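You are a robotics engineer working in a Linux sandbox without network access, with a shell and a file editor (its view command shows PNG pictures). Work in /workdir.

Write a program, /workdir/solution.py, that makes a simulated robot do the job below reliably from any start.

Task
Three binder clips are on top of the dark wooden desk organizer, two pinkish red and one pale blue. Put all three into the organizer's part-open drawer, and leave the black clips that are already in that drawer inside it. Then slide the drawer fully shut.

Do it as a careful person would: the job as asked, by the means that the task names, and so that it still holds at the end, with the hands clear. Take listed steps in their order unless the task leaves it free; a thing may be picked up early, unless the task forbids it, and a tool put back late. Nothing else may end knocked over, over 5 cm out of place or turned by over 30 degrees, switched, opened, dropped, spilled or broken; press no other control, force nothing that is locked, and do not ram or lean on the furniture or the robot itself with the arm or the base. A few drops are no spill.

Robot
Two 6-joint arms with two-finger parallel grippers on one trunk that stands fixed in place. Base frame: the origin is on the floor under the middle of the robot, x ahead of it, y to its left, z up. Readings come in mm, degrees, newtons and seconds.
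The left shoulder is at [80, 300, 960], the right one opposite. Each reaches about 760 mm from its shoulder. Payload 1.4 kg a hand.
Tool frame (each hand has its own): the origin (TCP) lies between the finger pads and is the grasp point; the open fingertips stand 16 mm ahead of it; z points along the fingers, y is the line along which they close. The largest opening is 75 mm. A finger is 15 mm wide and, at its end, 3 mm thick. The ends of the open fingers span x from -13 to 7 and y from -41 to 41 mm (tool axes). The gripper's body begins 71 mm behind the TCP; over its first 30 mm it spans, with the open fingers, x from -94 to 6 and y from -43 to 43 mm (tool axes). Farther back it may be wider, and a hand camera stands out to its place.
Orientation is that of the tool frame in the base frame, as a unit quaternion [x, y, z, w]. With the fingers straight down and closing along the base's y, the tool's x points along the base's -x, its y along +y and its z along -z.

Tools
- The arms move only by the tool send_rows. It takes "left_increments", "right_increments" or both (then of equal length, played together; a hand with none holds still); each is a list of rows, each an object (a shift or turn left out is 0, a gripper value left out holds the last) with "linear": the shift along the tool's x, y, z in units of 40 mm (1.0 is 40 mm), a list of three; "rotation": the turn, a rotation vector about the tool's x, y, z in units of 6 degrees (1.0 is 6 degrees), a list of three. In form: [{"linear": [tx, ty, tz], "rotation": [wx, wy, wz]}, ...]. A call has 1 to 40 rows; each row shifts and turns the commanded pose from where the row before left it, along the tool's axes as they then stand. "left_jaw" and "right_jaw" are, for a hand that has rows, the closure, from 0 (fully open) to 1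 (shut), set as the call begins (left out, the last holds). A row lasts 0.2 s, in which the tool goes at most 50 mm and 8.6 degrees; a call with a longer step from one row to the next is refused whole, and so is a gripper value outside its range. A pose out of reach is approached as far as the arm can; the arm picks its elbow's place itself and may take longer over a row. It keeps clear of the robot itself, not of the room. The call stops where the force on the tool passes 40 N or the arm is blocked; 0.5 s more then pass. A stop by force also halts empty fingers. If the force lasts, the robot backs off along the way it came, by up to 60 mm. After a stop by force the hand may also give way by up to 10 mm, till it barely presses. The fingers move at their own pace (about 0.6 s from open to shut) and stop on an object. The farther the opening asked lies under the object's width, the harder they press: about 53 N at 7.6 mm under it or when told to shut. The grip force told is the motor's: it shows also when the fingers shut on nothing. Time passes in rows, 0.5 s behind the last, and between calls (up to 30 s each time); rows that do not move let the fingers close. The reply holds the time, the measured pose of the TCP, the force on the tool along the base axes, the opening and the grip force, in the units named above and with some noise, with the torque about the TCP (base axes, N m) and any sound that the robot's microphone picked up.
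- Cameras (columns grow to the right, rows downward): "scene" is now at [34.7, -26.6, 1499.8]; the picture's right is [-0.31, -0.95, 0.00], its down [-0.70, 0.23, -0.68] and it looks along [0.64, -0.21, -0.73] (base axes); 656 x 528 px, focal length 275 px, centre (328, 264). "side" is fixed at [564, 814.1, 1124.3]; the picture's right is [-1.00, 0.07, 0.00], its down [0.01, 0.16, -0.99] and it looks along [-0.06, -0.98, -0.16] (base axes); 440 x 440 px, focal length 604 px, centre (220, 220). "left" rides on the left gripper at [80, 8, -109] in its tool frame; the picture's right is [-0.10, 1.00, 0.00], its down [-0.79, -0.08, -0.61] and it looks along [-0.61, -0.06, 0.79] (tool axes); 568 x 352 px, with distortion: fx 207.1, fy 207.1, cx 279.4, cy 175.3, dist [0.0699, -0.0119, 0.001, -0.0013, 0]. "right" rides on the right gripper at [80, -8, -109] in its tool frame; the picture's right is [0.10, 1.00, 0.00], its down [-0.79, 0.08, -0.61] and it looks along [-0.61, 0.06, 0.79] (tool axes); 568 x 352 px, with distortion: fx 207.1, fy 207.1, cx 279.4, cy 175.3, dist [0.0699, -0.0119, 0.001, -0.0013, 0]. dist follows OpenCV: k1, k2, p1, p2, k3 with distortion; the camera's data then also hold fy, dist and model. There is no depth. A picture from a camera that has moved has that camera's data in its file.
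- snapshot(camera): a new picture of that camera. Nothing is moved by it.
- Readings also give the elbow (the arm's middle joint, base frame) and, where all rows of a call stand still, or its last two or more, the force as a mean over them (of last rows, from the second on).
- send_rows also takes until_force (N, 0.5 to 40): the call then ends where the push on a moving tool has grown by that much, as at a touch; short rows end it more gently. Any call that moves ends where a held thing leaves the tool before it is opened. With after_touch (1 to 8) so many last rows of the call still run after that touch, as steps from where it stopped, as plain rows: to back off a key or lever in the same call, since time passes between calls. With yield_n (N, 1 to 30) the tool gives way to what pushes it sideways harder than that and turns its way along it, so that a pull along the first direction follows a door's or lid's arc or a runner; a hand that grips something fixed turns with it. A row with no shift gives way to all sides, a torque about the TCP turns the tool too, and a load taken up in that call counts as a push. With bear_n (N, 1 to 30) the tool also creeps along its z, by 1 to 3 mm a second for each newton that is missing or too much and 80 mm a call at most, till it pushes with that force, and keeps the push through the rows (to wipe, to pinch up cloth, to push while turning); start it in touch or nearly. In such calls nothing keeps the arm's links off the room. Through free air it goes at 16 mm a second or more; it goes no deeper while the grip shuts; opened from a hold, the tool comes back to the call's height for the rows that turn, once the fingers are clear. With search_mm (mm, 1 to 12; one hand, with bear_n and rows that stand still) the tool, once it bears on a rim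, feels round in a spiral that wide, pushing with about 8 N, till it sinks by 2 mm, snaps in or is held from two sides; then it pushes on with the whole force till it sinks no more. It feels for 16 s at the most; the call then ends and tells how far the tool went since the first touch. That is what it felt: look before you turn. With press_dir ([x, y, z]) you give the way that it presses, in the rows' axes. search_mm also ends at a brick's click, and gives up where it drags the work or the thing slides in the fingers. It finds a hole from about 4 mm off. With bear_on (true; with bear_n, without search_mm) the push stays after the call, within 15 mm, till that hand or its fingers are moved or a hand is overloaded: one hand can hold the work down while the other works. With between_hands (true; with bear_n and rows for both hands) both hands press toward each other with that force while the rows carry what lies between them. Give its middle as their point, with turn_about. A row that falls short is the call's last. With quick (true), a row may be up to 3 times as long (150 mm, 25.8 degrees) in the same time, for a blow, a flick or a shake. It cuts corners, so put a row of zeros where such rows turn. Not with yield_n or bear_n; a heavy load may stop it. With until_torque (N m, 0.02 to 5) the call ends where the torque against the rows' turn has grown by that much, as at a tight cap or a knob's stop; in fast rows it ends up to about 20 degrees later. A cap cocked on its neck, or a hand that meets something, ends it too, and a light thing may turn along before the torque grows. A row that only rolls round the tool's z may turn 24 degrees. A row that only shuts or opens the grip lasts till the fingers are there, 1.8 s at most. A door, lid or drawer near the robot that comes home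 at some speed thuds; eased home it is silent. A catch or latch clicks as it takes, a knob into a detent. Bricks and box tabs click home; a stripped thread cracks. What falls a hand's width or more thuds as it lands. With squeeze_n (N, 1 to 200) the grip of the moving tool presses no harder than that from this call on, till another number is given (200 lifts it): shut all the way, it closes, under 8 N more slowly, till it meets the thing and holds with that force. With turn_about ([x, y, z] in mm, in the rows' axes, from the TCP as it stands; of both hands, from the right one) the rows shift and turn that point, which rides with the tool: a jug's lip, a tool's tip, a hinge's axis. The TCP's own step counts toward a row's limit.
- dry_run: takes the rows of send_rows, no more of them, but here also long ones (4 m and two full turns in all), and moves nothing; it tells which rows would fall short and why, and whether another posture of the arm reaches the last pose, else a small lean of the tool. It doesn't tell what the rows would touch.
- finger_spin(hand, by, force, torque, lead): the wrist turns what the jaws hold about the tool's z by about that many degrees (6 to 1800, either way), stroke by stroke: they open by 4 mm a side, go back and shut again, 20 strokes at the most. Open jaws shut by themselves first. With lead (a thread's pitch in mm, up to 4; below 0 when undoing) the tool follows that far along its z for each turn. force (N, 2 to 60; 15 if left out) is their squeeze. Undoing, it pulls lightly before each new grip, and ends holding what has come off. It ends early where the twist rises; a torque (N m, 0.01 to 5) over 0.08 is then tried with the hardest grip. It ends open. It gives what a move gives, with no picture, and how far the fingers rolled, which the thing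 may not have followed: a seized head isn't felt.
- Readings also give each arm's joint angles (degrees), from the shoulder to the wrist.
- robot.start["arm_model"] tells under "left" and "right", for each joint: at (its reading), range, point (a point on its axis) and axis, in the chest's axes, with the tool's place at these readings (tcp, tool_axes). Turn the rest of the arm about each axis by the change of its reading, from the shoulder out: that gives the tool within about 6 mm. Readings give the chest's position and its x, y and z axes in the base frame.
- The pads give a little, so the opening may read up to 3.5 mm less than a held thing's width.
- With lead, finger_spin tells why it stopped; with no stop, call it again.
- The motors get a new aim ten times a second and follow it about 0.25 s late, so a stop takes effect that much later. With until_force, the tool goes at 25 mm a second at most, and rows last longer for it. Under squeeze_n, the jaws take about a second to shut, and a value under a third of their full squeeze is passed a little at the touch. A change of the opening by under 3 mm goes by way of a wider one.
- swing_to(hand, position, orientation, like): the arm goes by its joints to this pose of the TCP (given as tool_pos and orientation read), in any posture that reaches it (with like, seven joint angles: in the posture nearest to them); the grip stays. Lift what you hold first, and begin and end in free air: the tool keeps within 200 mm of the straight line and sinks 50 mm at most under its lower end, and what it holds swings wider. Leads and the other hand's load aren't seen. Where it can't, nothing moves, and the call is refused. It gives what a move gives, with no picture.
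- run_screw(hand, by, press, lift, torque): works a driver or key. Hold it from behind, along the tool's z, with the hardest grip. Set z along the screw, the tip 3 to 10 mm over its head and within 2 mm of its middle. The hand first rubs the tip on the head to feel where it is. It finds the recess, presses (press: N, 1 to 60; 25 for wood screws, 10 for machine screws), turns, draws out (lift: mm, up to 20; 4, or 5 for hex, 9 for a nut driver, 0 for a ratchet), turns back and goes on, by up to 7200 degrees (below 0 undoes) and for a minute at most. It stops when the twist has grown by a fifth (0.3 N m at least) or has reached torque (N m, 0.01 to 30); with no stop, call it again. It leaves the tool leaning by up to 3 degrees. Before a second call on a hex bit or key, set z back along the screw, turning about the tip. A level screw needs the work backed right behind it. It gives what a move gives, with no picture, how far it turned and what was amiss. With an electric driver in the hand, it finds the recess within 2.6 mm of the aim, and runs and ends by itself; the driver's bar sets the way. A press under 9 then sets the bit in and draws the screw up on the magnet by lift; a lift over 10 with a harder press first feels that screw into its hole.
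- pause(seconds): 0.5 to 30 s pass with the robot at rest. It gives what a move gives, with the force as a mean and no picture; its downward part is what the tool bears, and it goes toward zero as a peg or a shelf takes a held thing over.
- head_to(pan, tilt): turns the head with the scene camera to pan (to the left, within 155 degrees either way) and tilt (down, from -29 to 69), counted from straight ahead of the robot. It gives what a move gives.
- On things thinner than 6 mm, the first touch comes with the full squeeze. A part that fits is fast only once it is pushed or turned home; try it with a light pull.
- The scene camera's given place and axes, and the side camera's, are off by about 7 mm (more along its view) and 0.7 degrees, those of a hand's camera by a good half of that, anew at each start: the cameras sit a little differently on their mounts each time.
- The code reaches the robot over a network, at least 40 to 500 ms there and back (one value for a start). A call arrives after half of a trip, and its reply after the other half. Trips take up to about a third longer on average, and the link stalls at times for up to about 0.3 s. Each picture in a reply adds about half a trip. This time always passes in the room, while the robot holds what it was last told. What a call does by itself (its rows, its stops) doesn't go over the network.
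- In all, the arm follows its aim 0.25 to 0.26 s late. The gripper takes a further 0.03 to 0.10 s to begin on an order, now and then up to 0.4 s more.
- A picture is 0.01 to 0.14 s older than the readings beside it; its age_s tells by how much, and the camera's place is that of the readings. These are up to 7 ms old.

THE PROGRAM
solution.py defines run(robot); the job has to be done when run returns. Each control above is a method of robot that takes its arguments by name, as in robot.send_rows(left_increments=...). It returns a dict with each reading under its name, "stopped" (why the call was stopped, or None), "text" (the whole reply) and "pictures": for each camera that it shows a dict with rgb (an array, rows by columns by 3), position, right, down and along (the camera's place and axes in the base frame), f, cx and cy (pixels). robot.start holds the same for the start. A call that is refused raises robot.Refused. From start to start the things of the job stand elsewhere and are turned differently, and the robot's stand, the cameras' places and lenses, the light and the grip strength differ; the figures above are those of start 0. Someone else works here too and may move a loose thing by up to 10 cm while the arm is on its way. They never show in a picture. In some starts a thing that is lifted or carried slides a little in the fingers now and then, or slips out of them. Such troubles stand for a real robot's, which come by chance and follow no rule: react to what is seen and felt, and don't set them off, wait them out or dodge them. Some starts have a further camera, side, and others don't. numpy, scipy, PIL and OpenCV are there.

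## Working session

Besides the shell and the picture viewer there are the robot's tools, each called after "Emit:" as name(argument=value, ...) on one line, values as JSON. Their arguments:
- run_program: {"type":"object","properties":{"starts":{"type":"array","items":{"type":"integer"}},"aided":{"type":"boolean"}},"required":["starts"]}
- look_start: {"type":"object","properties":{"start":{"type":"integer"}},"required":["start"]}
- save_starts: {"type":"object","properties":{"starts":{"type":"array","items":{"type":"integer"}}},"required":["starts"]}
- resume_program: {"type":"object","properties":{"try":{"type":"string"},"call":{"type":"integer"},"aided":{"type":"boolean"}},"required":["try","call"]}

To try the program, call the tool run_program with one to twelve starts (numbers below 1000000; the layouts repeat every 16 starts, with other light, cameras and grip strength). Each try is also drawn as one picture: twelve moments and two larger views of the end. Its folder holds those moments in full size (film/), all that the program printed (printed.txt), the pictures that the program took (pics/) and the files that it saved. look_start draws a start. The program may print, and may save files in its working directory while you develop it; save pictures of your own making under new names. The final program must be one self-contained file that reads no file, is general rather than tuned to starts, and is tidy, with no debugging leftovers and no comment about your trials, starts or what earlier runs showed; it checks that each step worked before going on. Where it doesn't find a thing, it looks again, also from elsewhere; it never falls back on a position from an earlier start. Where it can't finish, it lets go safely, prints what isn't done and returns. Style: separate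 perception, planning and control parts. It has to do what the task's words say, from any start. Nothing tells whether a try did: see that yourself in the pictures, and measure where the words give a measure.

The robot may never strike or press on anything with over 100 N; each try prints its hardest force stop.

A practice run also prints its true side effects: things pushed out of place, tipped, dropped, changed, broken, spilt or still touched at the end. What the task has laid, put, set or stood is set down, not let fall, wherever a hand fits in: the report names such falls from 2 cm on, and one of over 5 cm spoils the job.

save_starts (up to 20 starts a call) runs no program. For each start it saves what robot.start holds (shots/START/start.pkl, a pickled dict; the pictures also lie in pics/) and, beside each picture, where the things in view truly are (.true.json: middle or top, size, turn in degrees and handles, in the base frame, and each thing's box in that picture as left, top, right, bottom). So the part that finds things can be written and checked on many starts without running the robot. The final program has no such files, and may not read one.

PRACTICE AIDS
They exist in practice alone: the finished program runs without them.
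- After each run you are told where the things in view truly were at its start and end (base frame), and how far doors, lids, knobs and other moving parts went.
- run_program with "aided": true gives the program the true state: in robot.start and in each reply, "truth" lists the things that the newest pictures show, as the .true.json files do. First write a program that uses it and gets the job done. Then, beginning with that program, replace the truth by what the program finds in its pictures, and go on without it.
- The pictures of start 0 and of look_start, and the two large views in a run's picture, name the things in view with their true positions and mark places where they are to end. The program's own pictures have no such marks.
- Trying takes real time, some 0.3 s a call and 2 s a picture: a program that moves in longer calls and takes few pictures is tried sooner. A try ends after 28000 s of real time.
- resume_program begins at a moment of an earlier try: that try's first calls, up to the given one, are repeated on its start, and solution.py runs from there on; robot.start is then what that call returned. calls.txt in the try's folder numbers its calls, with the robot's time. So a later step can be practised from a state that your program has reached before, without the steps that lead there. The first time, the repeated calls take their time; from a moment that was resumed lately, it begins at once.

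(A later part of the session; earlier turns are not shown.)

```bash
cd /workdir && cat src/e_things.py
```

```text
# ======================================================================================
# Perception: the loose things
# ======================================================================================

def likeness(rgb, colour, shaded=False):
    """How well each pixel has the colour, from 0 to 1; shaded is for the dim, brown light in the drawer."""
    logs = np.log(rgb + 3)
    warm, cool, bright = logs[..., 0] - logs[..., 1], logs[..., 2] - logs[..., 1], logs.max(-1)
    if colour == "red":
        levels = (3.8, 4.2, 4.6, 5.0, 5.2, 5.5)
        rosy = (0.45, 0.45, 0.45, 0.27, 0.19, 0.0) if shaded else (0.85, 0.68, 0.52, 0.31, 0.2, 0.0)
        deep = (1.3, 1.3, 0.85, 0.4, 0.4, 0.05) if shaded else (0.4, 0.4, 0.4, 0.4, 0.4, 0.05)
        margins = [(warm + cool - np.interp(bright, levels, rosy)) / np.interp(bright, (5.2, 5.5), (0.3, 0.15)),
                   (warm - cool - np.interp(bright, levels, deep)) / 0.2,
                   (0.15 - cool) / 0.15, (bright - (3.3 if shaded else 3.8)) / 0.3]
    elif colour == "blue" and shaded:
        margins = [(cool + 0.05) / 0.2, (0.8 - warm) / 0.2]
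    elif colour == "blue":
        margins = [(cool - warm - np.interp(bright, (4.4, 4.9, 5.3), (0.2, -0.14, -0.23))) / 0.2,
                   (0.75 - cool - warm) / 0.15]
    elif colour == "navy":
        margins = [(cool - warm) / 0.2]
    elif colour == "black":
        around = np.log(cv2.medianBlur(rgb.max(-1).astype(np.uint8), 61) + 3.0)
        margins = [np.maximum((cool - warm + 1.3) / 0.5, (around - bright - 0.38) / 0.25), (4.8 - bright) / 0.4]
    else:
        margins = [(0.36 - warm) / 0.12, (warm - cool + 0.05) / 0.15, (cool + 0.5) / 0.15]
    return np.clip(0.5 + np.min(margins, 0), 0, 1).astype(np.float32)


def facing_axes(eye, spots):
    """Two axes across the line of sight to each spot."""
    sight = unit(spots - eye)
    across = unit(np.cross(sight, UP + [1e-3, 0, 0]))
    return np.stack([across, np.cross(sight, across)], -2)


class Patch:
    """The part of a picture around a spot, resampled as if the camera looked straight at it."""

    HALF = 40
    RING = cv2.getStructuringElement(cv2.MORPH_ELLIPSE, (11, 11))

    def __init__(self, view, kind, spot, level, solids):
        self.kind, self.spot, self.level, self.eye = kind, spot, level, view.pose.p
        self.scale = max(kind.size[0], 41) / 41
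        self.axes = facing_axes(self.eye, spot)
        self.distance = np.linalg.norm(spot - self.eye)
        self.blur = self.distance / view.focal[0] / self.scale
        side = steps(-self.HALF, self.HALF, 1)
        points = spot + self.scale * grid(side, side)[:, ::-1] @ self.axes
        rays, pixels = unit(points - self.eye), view.pixels(points)
        reach = np.minimum(first_hit(solids, self.eye, rays)[1], self.distance)
        hidden = (reach < self.distance - 12 * self.scale) & (self.eye[2] + reach * rays[:, 2] > level + 3)
        shape = (len(side), len(side))
        self.valid = cv2.erode((view.shows(pixels) & ~hidden).reshape(shape).astype(np.float32), np.ones((3, 3)))
        rgb = view.sample(view.rgb, pixels).reshape(*shape, 3)
        self.like = likeness(cv2.GaussianBlur(rgb, (0, 0), 0.4 * self.blur), kind.colour, abs(level - FLOOR_Z) < 1) * self.valid
        self.grey = np.log(rgb.mean(-1) + 25)

    def flat(self, points):
        """Where points lie in the patch."""
        offsets = points - self.eye
        depth = offsets @ (self.spot - self.eye) / self.distance ** 2
        return offsets @ self.axes.T / depth[..., None] / self.scale + self.HALF

    def pose(self, rest, x):
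        """The thing in one of its rests, shifted by x[:2] and turned by x[2]."""
        return Pose((*(self.spot[:2] + x[:2]), self.level), turn(UP * x[2])) @ rest

    def masks(self, pose):
        """The thing's silhouette, and the same with a rim around it."""
        fine = np.zeros(3 * np.array(self.like.shape), np.uint8)
        hull = cv2.convexHull(np.rint((3 * self.flat(pose(self.kind.corners)) + 1) * 8).astype(np.int32))
        cv2.fillConvexPoly(fine, hull, 255, shift=3)
        body = cv2.resize(fine, self.like.shape, interpolation=cv2.INTER_AREA).astype(np.float32) / 255
        return body, cv2.dilate(body, self.RING)

    def overlap(self, pose, weigh=lambda image, mask: (image * mask).sum()):
        """How well the silhouette and the coloured area agree, from 0 to 1."""
        body, rimmed = self.masks(pose)
        inside = weigh(self.like, body)
        return inside / (weigh(0.85 * self.valid + 0.15, body) + weigh(self.like, rimmed) - inside + 1)

    def wire_evidence(self, pose):
        """How plainly thin lines show where the thing has its wires, from 0 to 1."""
        ends = self.flat(pose(self.kind.wires.reshape(-1, 3))).reshape(-1, 2, 2)
        across = unit(ends[:, 1] - ends[:, 0])[:, ::-1] * [1, -1]
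        points = np.linspace(ends[:, 0], ends[:, 1], 7, axis=1)[:, 1:-1]

        def at(image, aside):
            spots = points + aside * across[:, None]
            return map_coordinates(image, [spots[..., 1], spots[..., 0]], order=1, mode="nearest")

        width = max(1.8, 1.6 * self.blur)
        lines = []
        for aside in steps(-2, 2, 0.5):
            sides = np.array([at(self.grey, aside) - at(self.grey, aside + side) for side in (-width, width)])
            lines.append(np.maximum(sides.min(0), -sides.max(0)).clip(0, 0.25))
        free = at(self.valid * (1 - cv2.dilate(self.masks(pose)[0], np.ones((5, 5)))), 0)
        return float((np.array(lines) * free).sum(-1).max(0).sum() / 0.25 / (free.sum() + 6))

    def rough_fits(self, rest, turns):
        """For the thing in this rest, the turns and shifts at which it best covers the coloured area."""
        fits = []
        for angle in turns:
            pose = self.pose(rest, np.array([0, 0, angle]))
            overlaps = self.overlap(pose, lambda image, mask: cv2.filter2D(image, -1, mask, borderType=cv2.BORDER_CONSTANT))
            near = overlaps[self.HALF - 18:self.HALF + 19, self.HALF - 18:self.HALF + 19]
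            shift = np.array(np.unravel_index(near.argmax(), near.shape))[::-1] - 18
            slopes = self.flat(self.spot + np.eye(3)[:2]) - self.HALF
            fits.append((near.max(), np.r_[np.linalg.solve(slopes.T, shift), angle]))
        scores = np.array([score for score, _ in fits])
        peaks = np.flatnonzero((scores >= np.roll(scores, 1)) & (scores >= np.roll(scores, -1)))
        return [(scores[k], rest, fits[k][1]) for k in peaks]

    def fit(self):
        """The thing's likeliest pose, how well it agrees with the picture, and how much of it shows."""
        rough = [fit for k, rest in enumerate(self.kind.rests)
                 for fit in self.rough_fits(rest, steps(0, 345, 15) if k else steps(0, 165, 15))]
        best = max(score for score, _, _ in rough)
        results = []
        for score, rest, x in rough:
            if score >= min(best, max((0.75 if rest is self.kind.rests[0] else 0.88) * best, 0.4)):
                simplex = x + np.vstack([np.zeros(3), np.diag([1.5 * self.scale, 1.5 * self.scale, 8])])
                found = minimize(lambda x: -self.overlap(self.pose(rest, x)), x, method="Nelder-Mead",
                                 options={"initial_simplex": simplex, "xatol": 0.4, "fatol": 2e-3})
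                pose = self.pose(rest, found.x)
                merit = -found.fun + 0.25 * self.wire_evidence(pose) + 0.08 * (rest is self.kind.rests[0])
                results.append((merit, pose, -found.fun))
        _, pose, overlap = max(results, key=lambda result: result[0])
        body = self.masks(pose)[0]
        return pose, overlap, (body * self.valid).sum() / (body.sum() + 1)


def unhidden(view, spots, solids, margin):
    """Which of the spots the picture shows."""
    offsets = spots - view.pose.p
    free = first_hit(solids, view.pose.p, unit(offsets))[1] > np.linalg.norm(offsets, axis=1) - margin
    return free & (offsets @ view.pose.R[:, 2] > 30) & view.shows(view.pixels(spots), 4)


def find_things(view, kind, ground, solids):
    """The things of a kind that rest on the ground (points on level surfaces) among the solids."""
    length, rise = kind.size[0], 0.3 * kind.size[2]
    spots = ground + rise * UP
    spots = spots[unhidden(view, spots, solids, 3) & (unit(view.pose.p - spots)[:, 2] > 0.1)]
    likes = np.dstack([view.likeness(kind.colour, shaded) for shaded in (False, True)])
    shaded = (np.abs(spots[:, 2] - rise - FLOOR_Z) < 1).astype(int)
    circle = np.c_[np.cos(np.arange(12) * np.pi / 6), np.sin(np.arange(12) * np.pi / 6)]
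    around = circle @ facing_axes(view.pose.p, spots)
    near, wide, far = (view.nearest(likes, view.pixels(spots[:, None] + share * length * around))
                       .mean(1)[np.arange(len(spots)), shaded] for share in (0.1, 0.3, 0.7))
    response = near + 0.3 * wide - 1.3 * far
    things = []
    for _ in range(kind.count + 3):
        if not len(spots) or response.max() < 0.4:
            break
        spot = spots[response.argmax()]
        response[np.linalg.norm(spots - spot, axis=1) < 0.6 * length] = 0
        pose, overlap, shown = Patch(view, kind, spot, spot[2] - rise, solids).fit()
        distance = np.linalg.norm(spot - view.pose.p)
        steepness = np.clip(2 * (view.pose.p[2] - spot[2]) / distance, 0.1, 1)
        thing = Thing(kind, pose, (0.8 + distance / 300) / ((overlap * shown) ** 2 * steepness + 1e-3))
        level = ground[np.abs(ground[:, 2] + rise - spot[2]) < 1]
        grounded = np.linalg.norm((level - thing.middle)[:, :2], axis=1).min() < 4
        if grounded and overlap > 0.6 and thing.doubt < (7 if kind is CASE else 11):
            things.append(thing)
    things.sort(key=lambda thing: thing.doubt)
    sights = [unit(thing.middle - view.pose.p) for thing in things]
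    return [thing for k, thing in enumerate(things)
            if all(np.linalg.norm(np.cross(other.middle - view.pose.p, sights[k])) > 12 for other in things[:k])]


def fit_clip(view, clip, spread):
    """A nearby clip as the edges of its silhouette place it, whose size tells the distance; None if
    they don't show. The spread is how far the clip may be off in shift and turn."""
    camera, body = view.pose.inverse(), [Solid(clip.kind.corners, "grey", part="loose")]

    def place(x):
        return {"loose": camera @ clip.pose.nudged(x)}

    marks = outline_marks(view, body, place(np.zeros(6)), 2.5)
    if not len(marks):
        return None
    axes = [unit(clip.middle - view.pose.p), *facing_axes(view.pose.p, clip.middle)]
    shifts = grid(steps(-12, 12, 3), steps(-12, 12, 1), steps(-14, 14, 1)) @ axes
    pixels = view.project(place(np.zeros(6))["loose"](marks.points) + (shifts @ view.pose.R)[:, None])
    inside, outside = pixels - 1.5 * marks.normals, pixels + 1.5 * marks.normals
    edges = np.tanh(np.linalg.norm(view.nearest(view.tint, outside) - view.nearest(view.tint, inside), axis=-1) / 25)
    like = np.maximum(view.likeness(clip.kind.colour), view.likeness(clip.kind.colour, shaded=True))
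    scores = (edges * view.nearest(like, inside - marks.normals)).mean(1)
    x = np.r_[shifts[(scores - 0.01 * ((shifts / spread[:3]) ** 2).sum(1)).argmax()], 0, 0, 0]
    fit = fit_outline(view, body, place, np.zeros(6), np.diag(np.square(spread)), x, reaches=(3, 2, 1.5), spacing=1.5)
    return replace(clip, pose=clip.pose.nudged(fit.x)) if min(fit.support(), 1.5 * scores.max()) > 0.5 else None


def find_hat(view, ground):
    """A box around the knitted hat, which is blue too, as far as it lies on the ground."""
    width = int(42 * view.focal[0] / np.linalg.norm(view.pose.p)) | 1
    blue = (likeness(cv2.GaussianBlur(view.rgb, (0, 0), 1.0), "navy") > 0.5).astype(np.uint8)
    broad = cv2.morphologyEx(blue, cv2.MORPH_OPEN, cv2.getStructuringElement(cv2.MORPH_ELLIPSE, (width, width)))
    under = ground[view.nearest(broad, view.pixels(ground + 8 * UP)) > 0]
    if not len(under):
        return []
    return [Solid.box((under[:, 0].min() - 16, 170), (under[:, 1].min() - 14, under[:, 1].max() + 14), (0, 85), "grey", 5)]


class Scene:
    """What is known of the organizer and of the things on it and in it."""

    def __init__(self, organizer, opening):
        self.organizer, self.opening, self.opening_doubt = organizer, opening, 5.0
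        self.hat, self.things = [], []
        self.untouched = True

    def of(self, *kinds):
        return [thing for thing in self.things if thing.kind in kinds]

    def furniture(self, opening=None):
        drawer = slid(self.opening if opening is None else opening)
        return [solid if solid.part == "body" else solid.placed(drawer) for solid in ORGANIZER] + self.hat

    def screens(self):
        """The large things that hide parts of the organizer."""
        return [case.solid() for case in self.believed(CASE)]

    def obstacles(self, but=None):
        things = [thing for kind in EVERYTHING for thing in self.believed(kind) if thing is not but]
        return self.furniture() + OUT_OF_BOUNDS + [thing.solid() for thing in things]

    def top(self):
        points = grid(steps(-92, 92, 4), steps(-304, 304, 4), [0])
        for hat in self.hat:
            points = points[hat.gap(points + 10 * UP) > 0]
        return points

    def floor(self):
        """The drawer's floor, as far as light gets in."""
        return grid(steps(DRAWER_X[0] + 3 - self.opening, -60, 4), DRAWER_Y + steps(-124, 124, 4), [FLOOR_Z])

    def ground(self, kind):
        """Points of the surfaces on which a thing of the kind can have come to rest."""
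        if kind is BLACK:
            return self.floor()
        if kind is CASE or self.untouched:
            return self.top()
        desk = grid(steps(-162, 90, 4), steps(-10, 420, 4), [DESK_Z])
        lids = [case.pose(grid(steps(-72, 72, 4), steps(-20, 20, 4), [CASE.size[2]])) for case in self.of(CASE)]
        return np.vstack([self.top(), self.floor(), desk[(desk[:, 0] < -90) | (desk[:, 1] > 312)], *lids])

    def drawer_spots(self):
        """Places on the drawer's floor that the top doesn't cover."""
        front = DRAWER_X[0] - self.opening + 18
        return grid(steps(front, max(-TOP_X - 5, front), 4), DRAWER_Y + steps(-105, 105, 7), [FLOOR_Z])

    def top_spots(self):
        return grid(steps(-60, 20, 20), steps(0, 240, 20), [0])

    def sheltered(self, places):
        """Which of the places lie well above the top or the open drawer."""
        x, y = places[:, 0], places[:, 1]
        over_drawer = (x > DRAWER_X[0] - self.opening) & (x < 0) & (np.abs(y - DRAWER_Y) < DRAWER_HALF - 10)
        return over_drawer | (np.abs(x) < TOP_X - 15) & (np.abs(y) < TOP_Y - 20)

    def in_drawer(self, thing):
        x, y, z = thing.middle
        return x + self.opening > DRAWER_X[0] - 5 and abs(y - DRAWER_Y) < DRAWER_HALF + 3 and z < WALL_Z

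    def slide_drawer(self, opening, doubt):
        for thing in filter(self.in_drawer, self.things):
            thing.pose = slid(opening - self.opening) @ thing.pose
        self.opening, self.opening_doubt = opening, max(doubt, 0.7)

    def forget(self, thing):
        self.things = [other for other in self.things if other is not thing]

    def believed(self, kind):
        """The best attested things of the kind, no more than there are."""
        return sorted(self.of(kind), key=lambda thing: thing.doubt + 4 * (not thing.expected))[:kind.count]

    def all_found(self):
        return all(len(self.believed(kind)) == kind.count for kind in COLOURED)

    def outside(self):
        return [clip for kind in COLOURED for clip in self.believed(kind) if not self.in_drawer(clip)]

    def sightings(self, view, kind):
        """What the picture shows of the kind, without look-alikes that are known to be something else."""
        solids = self.furniture() + [case.solid() for case in self.of(CASE) if kind is not CASE]
        ground = self.ground(kind)
        if kind is BLUE:
            for hat in self.hat:
                ground = ground[np.isinf(hat.hit(view.pose.p, unit(ground + 10 * UP - view.pose.p)))]
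        others = [thing for thing in self.things if thing.kind not in (kind, CASE) and self.in_drawer(thing)]
        return [found for found in find_things(view, kind, ground, solids)
                if all(np.linalg.norm(found.middle - other.middle) > 14 for other in others)]

    def update(self, view, kinds):
        """Takes in what the picture shows of the kinds: new, moved and missing things. Gives those seen."""
        seen = []
        for kind in kinds:
            unmatched = self.of(kind)
            if kind is CASE and unmatched and self.presence(view, unmatched[0]) > 0.7:
                continue
            for found in self.sightings(view, kind)[:1 if kind is CASE else None]:
                misses = [np.linalg.norm(thing.middle - found.middle) for thing in unmatched]
                if min(misses, default=np.inf) < 0.55 * kind.size[0] + found.doubt:
                    seen.append(unmatched.pop(int(np.argmin(misses))))
                    if found.doubt < max(1.25 * seen[-1].doubt, 0.4 * min(misses)):
                        seen[-1].pose, seen[-1].doubt = found.pose, found.doubt
                else:
                    seen.append(replace(found, expected=abs(found.level) < 1))
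                    self.things.append(seen[-1])
            for thing in unmatched:
                if self.presence(view, thing) < 0.3:
                    self.forget(thing)
        return seen

    def presence(self, view, thing, hidden=1.0):
        """How much of the thing's place has its colour; hidden stands in if the place isn't in full view."""
        inner = thing.pose(0.6 * thing.kind.corners + 0.4 * thing.kind.corners.mean(0))
        others = self.furniture() + [other.solid() for other in self.things if other is not thing]
        shown = unhidden(view, inner, others, 3)
        if shown.mean() < 0.8:
            return hidden
        like = view.likeness(thing.kind.colour, self.in_drawer(thing))
        if self.in_drawer(thing):
            like = np.maximum(like, view.likeness("black"))
        return view.nearest(like, view.pixels(inner[shown])).mean()
```

```bash
cd /workdir && cat src/f_planning.py
```

```text
# ======================================================================================
# Planning
# ======================================================================================

LEAST_SPARE, LEAST_CLEARANCE, AMPLE_CLEARANCE = 2.0, 2.0, 14.0
TILTS = steps(20, 65, 5)
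RELEASE_PLAY = 12.0
RELAY_COST = 5.0


def clearance(poses, checks, thinning=1, ample=AMPLE_CLEARANCE):
    """For each of a row of poses, how near it comes to anything, up to an ample distance.

    Each check is a set of points that the pose carries and the solids that these must clear."""
    least = np.full(len(poses), ample)
    for points, solids in checks:
        world = poses(points[::thinning]).reshape(-1, 3)
        gaps = np.full(len(world), ample)
        for solid in solids:
            low, high = solid.corners.min(0) - solid.radius - ample, solid.corners.max(0) + solid.radius + ample
            near = np.flatnonzero(world[:, 2] < high[2])
            for axis in (0, 1):
                near = near[(world[near, axis] > low[axis]) & (world[near, axis] < high[axis])]
            gaps[near] = np.minimum(gaps[near], solid.gap(world[near]))
        least = np.minimum(least, gaps.reshape(len(poses), -1).min(1))
    return least


def tightness(gaps):
    """The cost of passing things so closely."""
    return ((AMPLE_CLEARANCE - gaps) / 6) ** 2 + (np.maximum(6 - gaps, 0) / 1.5) ** 2


def refined(bounds, exact, batch):
    """Exact costs of the candidates whose lower bounds leave them a chance, and inf for the others."""
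    totals, order = np.full(len(bounds), np.inf), np.argsort(bounds)
    for first in range(0, len(order), batch):
        chosen = order[first:first + batch]
        chosen = chosen[bounds[chosen] < totals.min() + 0.5]
        if not len(chosen):
            break
        totals[chosen] = exact(chosen)
    return totals


def heading_of(direction):
    return np.degrees(np.arctan2(direction[..., 1], direction[..., 0]))


def backed(pose, height, back=0.3):
    """The pose raised by the height and drawn back toward the wrist by a share of that."""
    return pose.shifted(height * (UP - back * unit((pose.R[..., 2] - pose.R[..., 0]) * [1, 1, 0])))


def as_held(tool, clip):
    """The clip in the tool's frame once the closing fingers have squared and centred it."""
    held = tool.inverse() @ clip.pose
    axis = held.R[:, np.abs(held.R[1]).argmax()]
    held = Pose(R=turn(np.degrees(np.cross(axis * np.sign(axis[1]), (0, 1, 0))))) @ held
    return Thing(clip.kind, held.shifted(held((0, 0, clip.kind.size[2] / 2)) * [0, -1, 0]))


def holds(clip):
    """The ways to hold a clip: its axis along which the fingers close, its width there, the height
    on it that they pinch, the place along the tool's z that they pinch it with, and a cost."""
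    if clip.pose.R[2, 2] > 0.9:
        return [(1, 19.0, 30, 5, 0.0), (1, 19.0, 32, 10, 0.8), (0, 16.0, 32, 10, 0.8)]
    ways = [(0, clip.kind.size[0], 7, 9, 0.0), (1, 19.0, 30, 9, 0.3), (2, 35.5, 18, 9, 0.7)]
    return [way for way in ways if abs(clip.pose.R[2, way[0]]) < 0.5]


@dataclass
class Grasp:
    hold: tuple
    tool: Pose
    gap: float
    width: float
    cost: float


@dataclass
class Transfer:
    """One hand's way of taking a clip and setting it down on one of the spots."""
    side: str
    clip: Thing
    grasp: Grasp
    spots: np.ndarray
    setting: Pose
    cost: float


class Planner:
    """Finds poses and routes for one hand that it can reach and that keep it clear of things."""

    def __init__(self, scene, calibration, camera):
        self.scene, self.calibration, self.camera = scene, calibration, camera
        self.linkage = calibration.linkage
        self.shoulder = self.linkage.root.p
        self.failed_grasps = []

    def spare(self, poses):
        return self.linkage.spare(self.calibration.reading(poses, rounds=1))

    def strain(self, poses):
        """The cost of working near the arm's limits at the poses and just above them."""
        spare = np.minimum(self.spare(poses), self.spare(backed(poses, 40)))
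        return np.where(spare < LEAST_SPARE, np.inf, (np.maximum(40 - spare, 0) / 22) ** 2 + (np.maximum(14 - spare, 0) / 4) ** 2)

    def within_reach(self, pose):
        """The pose, drawn toward the shoulder as far as need be."""
        poses = Pose(pose.p + steps(0, 250, 5)[:, None] * unit((self.shoulder - pose.p) * [1, 1, 0]), [pose.R] * 51)
        return poses[int(np.minimum(self.spare(poses), 25).argmax())]

    def checks(self, gap, solids, load=None, level=-np.inf):
        """What the hand must clear, and what its load must clear above the level that it rests on."""
        checks = [(hand_points(gap, self.camera), solids)]
        if load is not None:
            walls = [solid for solid in solids if solid.corners[:, 2].max() + solid.radius > level + 1]
            checks.append((load.pose(load.kind.hull_points()), walls))
        return checks

    def cheapest(self, poses, costs, checks):
        """The costs of the poses with strain and tightness added; inf for those that have no chance."""
        def exact(chosen):
            totals = costs[chosen] + self.strain(poses[chosen])
            fit = np.isfinite(totals)
            if fit.any():
                gaps = clearance(poses[chosen[fit]], checks)
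                totals[fit] += np.where(gaps < LEAST_CLEARANCE, np.inf, tightness(gaps))
            return totals

        gaps = clearance(poses, checks, thinning=15)
        return refined(np.where(gaps < LEAST_CLEARANCE, np.inf, costs + tightness(gaps)), exact, 250)

    def grasps(self, clip, solids, near=None):
        """The best grasp for each way of holding the clip, best first; near is a tool pose to keep to."""
        found = []
        for hold in holds(clip):
            axis, width, height, depth, extra = hold
            closing = clip.pose.R[:, axis]
            side, askew, tilt = grid((-90, 90), steps(-30, 30, 5), steps(20, 65, 2.5)).T
            axes = tool_axes(heading_of(closing) + side + askew, tilt)
            poses = Pose(clip.pose((0, 0, height)) - axes @ ((depth - 19) / 3, 0, depth), axes)
            gap = min(OPEN_GAP, clip.kind.size[axis] + 28)
            poses = poses.shifted(np.maximum(clip.level + 4 - poses(finger_tips(gap))[..., 2].min(1), 0)[:, None] * UP)
            costs = extra + (askew / 13) ** 2 + ((tilt - 33) / 20) ** 2
            costs += 2 * sum(tool.way_to(poses) < 100 for tool in self.failed_grasps)
            if near is not None:
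                costs += np.minimum(near.way_to(poses) / 60, 3)
            costs = self.cheapest(poses, costs, self.checks(gap, solids) + self.checks(width, solids))
            if np.isfinite(costs.min()):
                found.append(Grasp(hold, poses[costs.argmin()], gap, width, costs.min()))
        return sorted(found, key=lambda grasp: grasp.cost)

    def settings(self, load, gap, spots, solids, preference):
        """Tool poses that set the load down on the spots, best first, with their costs.

        The preference gives a cost for each of a row of tool poses."""
        headings = 3 * round(heading_of(spots.mean(0) - self.shoulder) / 3) + steps(-45, 45, 9)
        heading, tilt, spot, fall = grid(headings, TILTS, np.arange(len(spots)), (3, 7, 11)).T
        turned = Pose(np.zeros((len(tilt), 3)), tool_axes(heading, tilt))
        clips = turned @ load.pose
        corners = np.vstack([load.kind.corners, load.kind.wires.reshape(-1, 3)])
        foot = np.c_[clips(corners.mean(0)[None])[:, 0, :2], clips(corners)[..., 2].min(1)]
        poses = turned.shifted(spots[spot.astype(int)] - foot + fall[:, None] * UP)
        aslant = np.degrees(np.arccos(np.abs(clips.R[:, 2]).max(1).clip(0, 1)))
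        poses, costs = poses[aslant < 28], ((aslant / 20) ** 2 + (fall - 3) ** 2 / 12)[aslant < 28]
        if len(costs):
            costs = self.cheapest(poses, costs + preference(poses), self.checks(gap, solids, load, spots[0, 2]))
        order = np.argsort(costs)[:np.isfinite(costs).sum()]
        return poses[order], costs[order]

    def push(self):
        """The pose at which the shut fingers have just shut the drawer, from beside its knob."""
        heading, tilt, aside, height = grid(steps(-20, 20, 10), steps(50, 70, 5), (-40, -30, 30, 40), (-46, -52)).T
        turned = Pose(np.zeros((len(tilt), 3)), tool_axes(heading, tilt))
        tips = turned(finger_tips(0))
        foremost = tips[np.arange(len(tips)), tips[..., 0].argmax(1)]
        poses = turned.shifted(np.c_[0 * aside + FRONT_X, DRAWER_Y + aside, height] - foremost)
        costs = (heading / 15) ** 2 + ((tilt - 60) / 15) ** 2 + self.strain(poses.shifted((-self.scene.opening - 25, 0, 0)))
        solids = [solid for solid in self.scene.furniture(0) if solid.part == "body"] + OUT_OF_BOUNDS
        costs = self.cheapest(poses, costs, self.checks(0, solids))
        if not np.isfinite(costs.min()):
            raise Trouble("the drawer's front is out of reach")
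        return poses[costs.argmin()]


class Router:
    """Finds a hand's way: up from its start, across by its joints, and down to its goal."""

    HEIGHTS, BACKS = steps(0, 150, 7.5), np.array([0, 0.15, 0.3, 0.45, 0.65, 0.9])
    STOPS = np.array([0, 2, 4, 6, 8, 10, 12, 15, 20])
    DETOURS = np.array([(-80, 0, 0), (-40, 0, 0), (30, 0, 0), (60, 0, 0), (-40, 0, 50)])
    # Places above the corner where the top and the open drawer meet.
    GATES = np.array([(-78, 20, 60), (-78, 0, 85), (-90, -15, 85), (-100, 0, 60), (-60, -10, 100)])

    def __init__(self, planner, checks, laden):
        self.planner, self.checks, self.laden = planner, checks, laden
        self.calibration, self.linkage = planner.calibration, planner.linkage

    def toll(self, poses, thinning=1):
        """The cost of a mm of way at each pose. A load is kept low and over surfaces that would catch it."""
        toll = 0.004 + tightness(clearance(poses, self.checks, thinning)) / 30
        if self.laden:
            toll += 0.1 * ~self.planner.scene.sheltered(poses.p) + 0.0003 * np.maximum(poses.p[:, 2] - 30, 0)
        return toll

    def climbs(self, pose):
        """For each stop height the cheapest climb from the pose (a row of poses), and its cost."""
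        back, height = grid(self.BACKS, self.HEIGHTS).T
        poses = backed(Pose.row([pose] * len(back)), height[:, None], back[:, None])
        tolls = np.where(self.planner.spare(poses) < 0, np.inf, self.toll(poses) * self.HEIGHTS[1] * np.hypot(1, back))
        costs = np.where(height > 0, tolls, 0).reshape(len(self.BACKS), -1).cumsum(1)[:, self.STOPS]
        firsts = costs.argmin(0) * len(self.HEIGHTS)
        return [poses[first:first + stop + 1] for first, stop in zip(firsts, self.STOPS)], costs.min(0)

    def climb(self, pose, height):
        """The cheapest climb from the pose by the height, or as far as the arm reaches."""
        paths, costs = self.climbs(pose)
        return paths[np.flatnonzero(np.isfinite(costs) & (self.HEIGHTS[self.STOPS] <= height))[-1]]

    def joints(self, poses):
        return self.linkage.joints(self.calibration.reading(poses, rounds=3))

    def sweep(self, knots, count):
        """Poses along the moves through each set of three knots (joint angles), count for each half."""
        shares = np.arange(count)[:, None] / count
        joints = np.concatenate([knots[:, k, None] * (1 - shares) + knots[:, k + 1, None] * shares for k in (0, 1)]
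                                + [knots[:, 2:]], 1)
        return self.calibration.true(self.linkage.pose(joints.reshape(-1, 6)))

    def sweep_costs(self, knots, count, thinning):
        poses = self.sweep(knots, count)
        lengths = np.r_[poses[:-1].way_to(poses[1:]), 0].reshape(len(knots), -1)[:, :-1]
        tolls = self.toll(poses, thinning).reshape(len(knots), -1)
        return (lengths * (tolls[:, 1:] + tolls[:, :-1]) / 2).sum(1)

    def vias(self, tops, ends):
        """Rows of poses that may be passed between the tops and the ends."""
        twists = tops.twist_to(ends)
        for detour in self.DETOURS:
            yield tops.nudged(twists / 2).shifted(detour)
        for gate in self.GATES if self.laden else []:
            before, after = (np.linalg.norm(poses.p - gate, axis=1, keepdims=True) for poses in (tops, ends))
            yield Pose(gate + 0 * tops.p, tops.nudged(twists * before / (before + after)).R)

    def route(self, start, goal, short):
        """The way as a dense row of poses; it ends on the descent, so much higher than the goal."""
        (ups, up_costs), (downs, down_costs) = self.climbs(start), self.climbs(goal)
        last = int(min(short, self.HEIGHTS[self.STOPS[np.isfinite(down_costs)].max()]) / self.HEIGHTS[1])
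        down_costs[self.STOPS < last] = np.inf
        up, down = grid(np.flatnonzero(np.isfinite(up_costs)), np.flatnonzero(np.isfinite(down_costs))).astype(int).T
        tops, ends = Pose.row([ups[k][-1] for k in up]), Pose.row([downs[k][-1] for k in down])
        first, final = self.joints(tops), self.joints(ends)
        knots, costs = [np.stack([first, (first + final) / 2, final], 1)], [up_costs[up] + down_costs[down]]
        for vias in self.vias(tops, ends) if start.way_to(goal) > 120 else []:
            knots.append(np.stack([first, self.joints(vias), final], 1))
            costs.append(np.where(self.planner.spare(vias) < 6, np.inf, costs[0] + 0.2))
        knots, costs = np.concatenate(knots), np.concatenate(costs)
        best = refined(costs + self.sweep_costs(knots, 5, 9),
                       lambda chosen: costs[chosen] + self.sweep_costs(knots[chosen], 14, 1), 12).argmin()
        climb, descent = ups[up[best % len(up)]], downs[down[best % len(up)]]
        path = Pose.row([climb, self.sweep(knots[best][None], 60), descent[last:][::-1]])
        ends = clearance(Pose.row([start, goal]), self.checks)
        if clearance(path, self.checks).min() < min(ends.min(), LEAST_CLEARANCE) - 3:
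            raise Trouble("there is no free way for the hand")
        return path

    def paced(self, path):
        """The path thinned to one pose a row, with shorter steps where there is little room and at its end."""
        path = Pose.row([path[0], path])
        along = np.r_[0, np.cumsum(path[:-1].way_to(path[1:]))]
        strides = np.interp(clearance(path, self.checks, 2, ample=35.0), (4, 14, 35), (6, 13, 30))
        strides = (strides + 0.3 * np.abs(along - along[:, None])).min(1)
        stops = [along[-1]]
        while stops[-1] > 0:
            stops.append(stops[-1] - min(np.interp(stops[-1], along, strides), 1 + 0.45 * (along[-1] - stops[-1])))
        places = np.interp(stops[-2::-1] or stops, along, np.arange(len(path)))
        before = np.minimum(places.astype(int), len(path) - 2)
        return path[before].nudged((places - before)[:, None] * path[before].twist_to(path[before + 1]))


def ways_to_drawer(side, planner, clip, solids):
    """The hand's transfers of the clip straight into the drawer, whose far end it uses first."""
    spots = planner.scene.drawer_spots()
    far_end = DRAWER_Y - DRAWER_HALF
    for grasp in planner.grasps(clip, solids):
        poses, costs = planner.settings(as_held(grasp.tool, clip), grasp.width + RELEASE_PLAY, spots, solids,
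                                        lambda tools: (tools.p[:, 1] - far_end) / 200)
        if len(costs):
            yield Transfer(side, clip, grasp, spots, poses[0], grasp.cost + costs[0])


def ways_to_other_hand(side, planner, taker, clip, solids):
    """The hand's transfers of the clip to a place on the top from which the taker can fetch it."""
    spots = grid(steps(-65, -20, 15), steps(0, 90, 15), [0])
    for grasp in planner.grasps(clip, solids):
        load = as_held(grasp.tool, clip)

        def handiness(tools):
            askew = wrap(heading_of(tools.R[..., 1]) - heading_of(tools.p - taker.shoulder), 90)
            return np.linalg.norm((tools.p - taker.shoulder)[:, :2], axis=1) / 25 + (askew / 20) ** 2

        poses, costs = planner.settings(load, grasp.width + RELEASE_PLAY, spots, solids, handiness)
        for tool, cost in list(zip(poses, costs - handiness(poses)))[:40:8]:
            for onward in taker.grasps(at_rest(tool, load, 0), solids)[:1]:
                yield Transfer(side, clip, grasp, spots, tool, grasp.cost + cost + onward.cost + RELAY_COST)


def at_rest(tool, load, level):
    """The load as it comes to rest on the level when the tool lets go of it."""
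    pose = tool @ load.pose
    upmost = pose.R[:, np.abs(pose.R[2]).argmax()]
    rested = Thing(load.kind, Pose(pose.p, turn(np.degrees(np.cross(upmost * np.sign(upmost[2]), UP))) @ pose.R))
    return replace(rested, pose=rested.pose.shifted((level - rested.level) * UP))


def choose_transfer(scene, planners, clips):
    """The best transfer for the clip that is easiest to grasp among those that have one."""
    def ease(clip):
        return min([grasp.cost for planner in planners.values()
                    for grasp in planner.grasps(clip, scene.obstacles(clip))], default=np.inf)

    for clip in sorted(clips, key=ease):
        solids = scene.obstacles(clip)
        ways = [way for side, planner in planners.items() for way in ways_to_drawer(side, planner, clip, solids)]
        if min([way.cost for way in ways], default=np.inf) > RELAY_COST + 1:
            ways += ways_to_other_hand("left", planners["left"], planners["right"], clip, solids)
        if ways:
            return min(ways, key=lambda way: way.cost)
    raise Trouble("no hand has a way to move the clips that are left")
```

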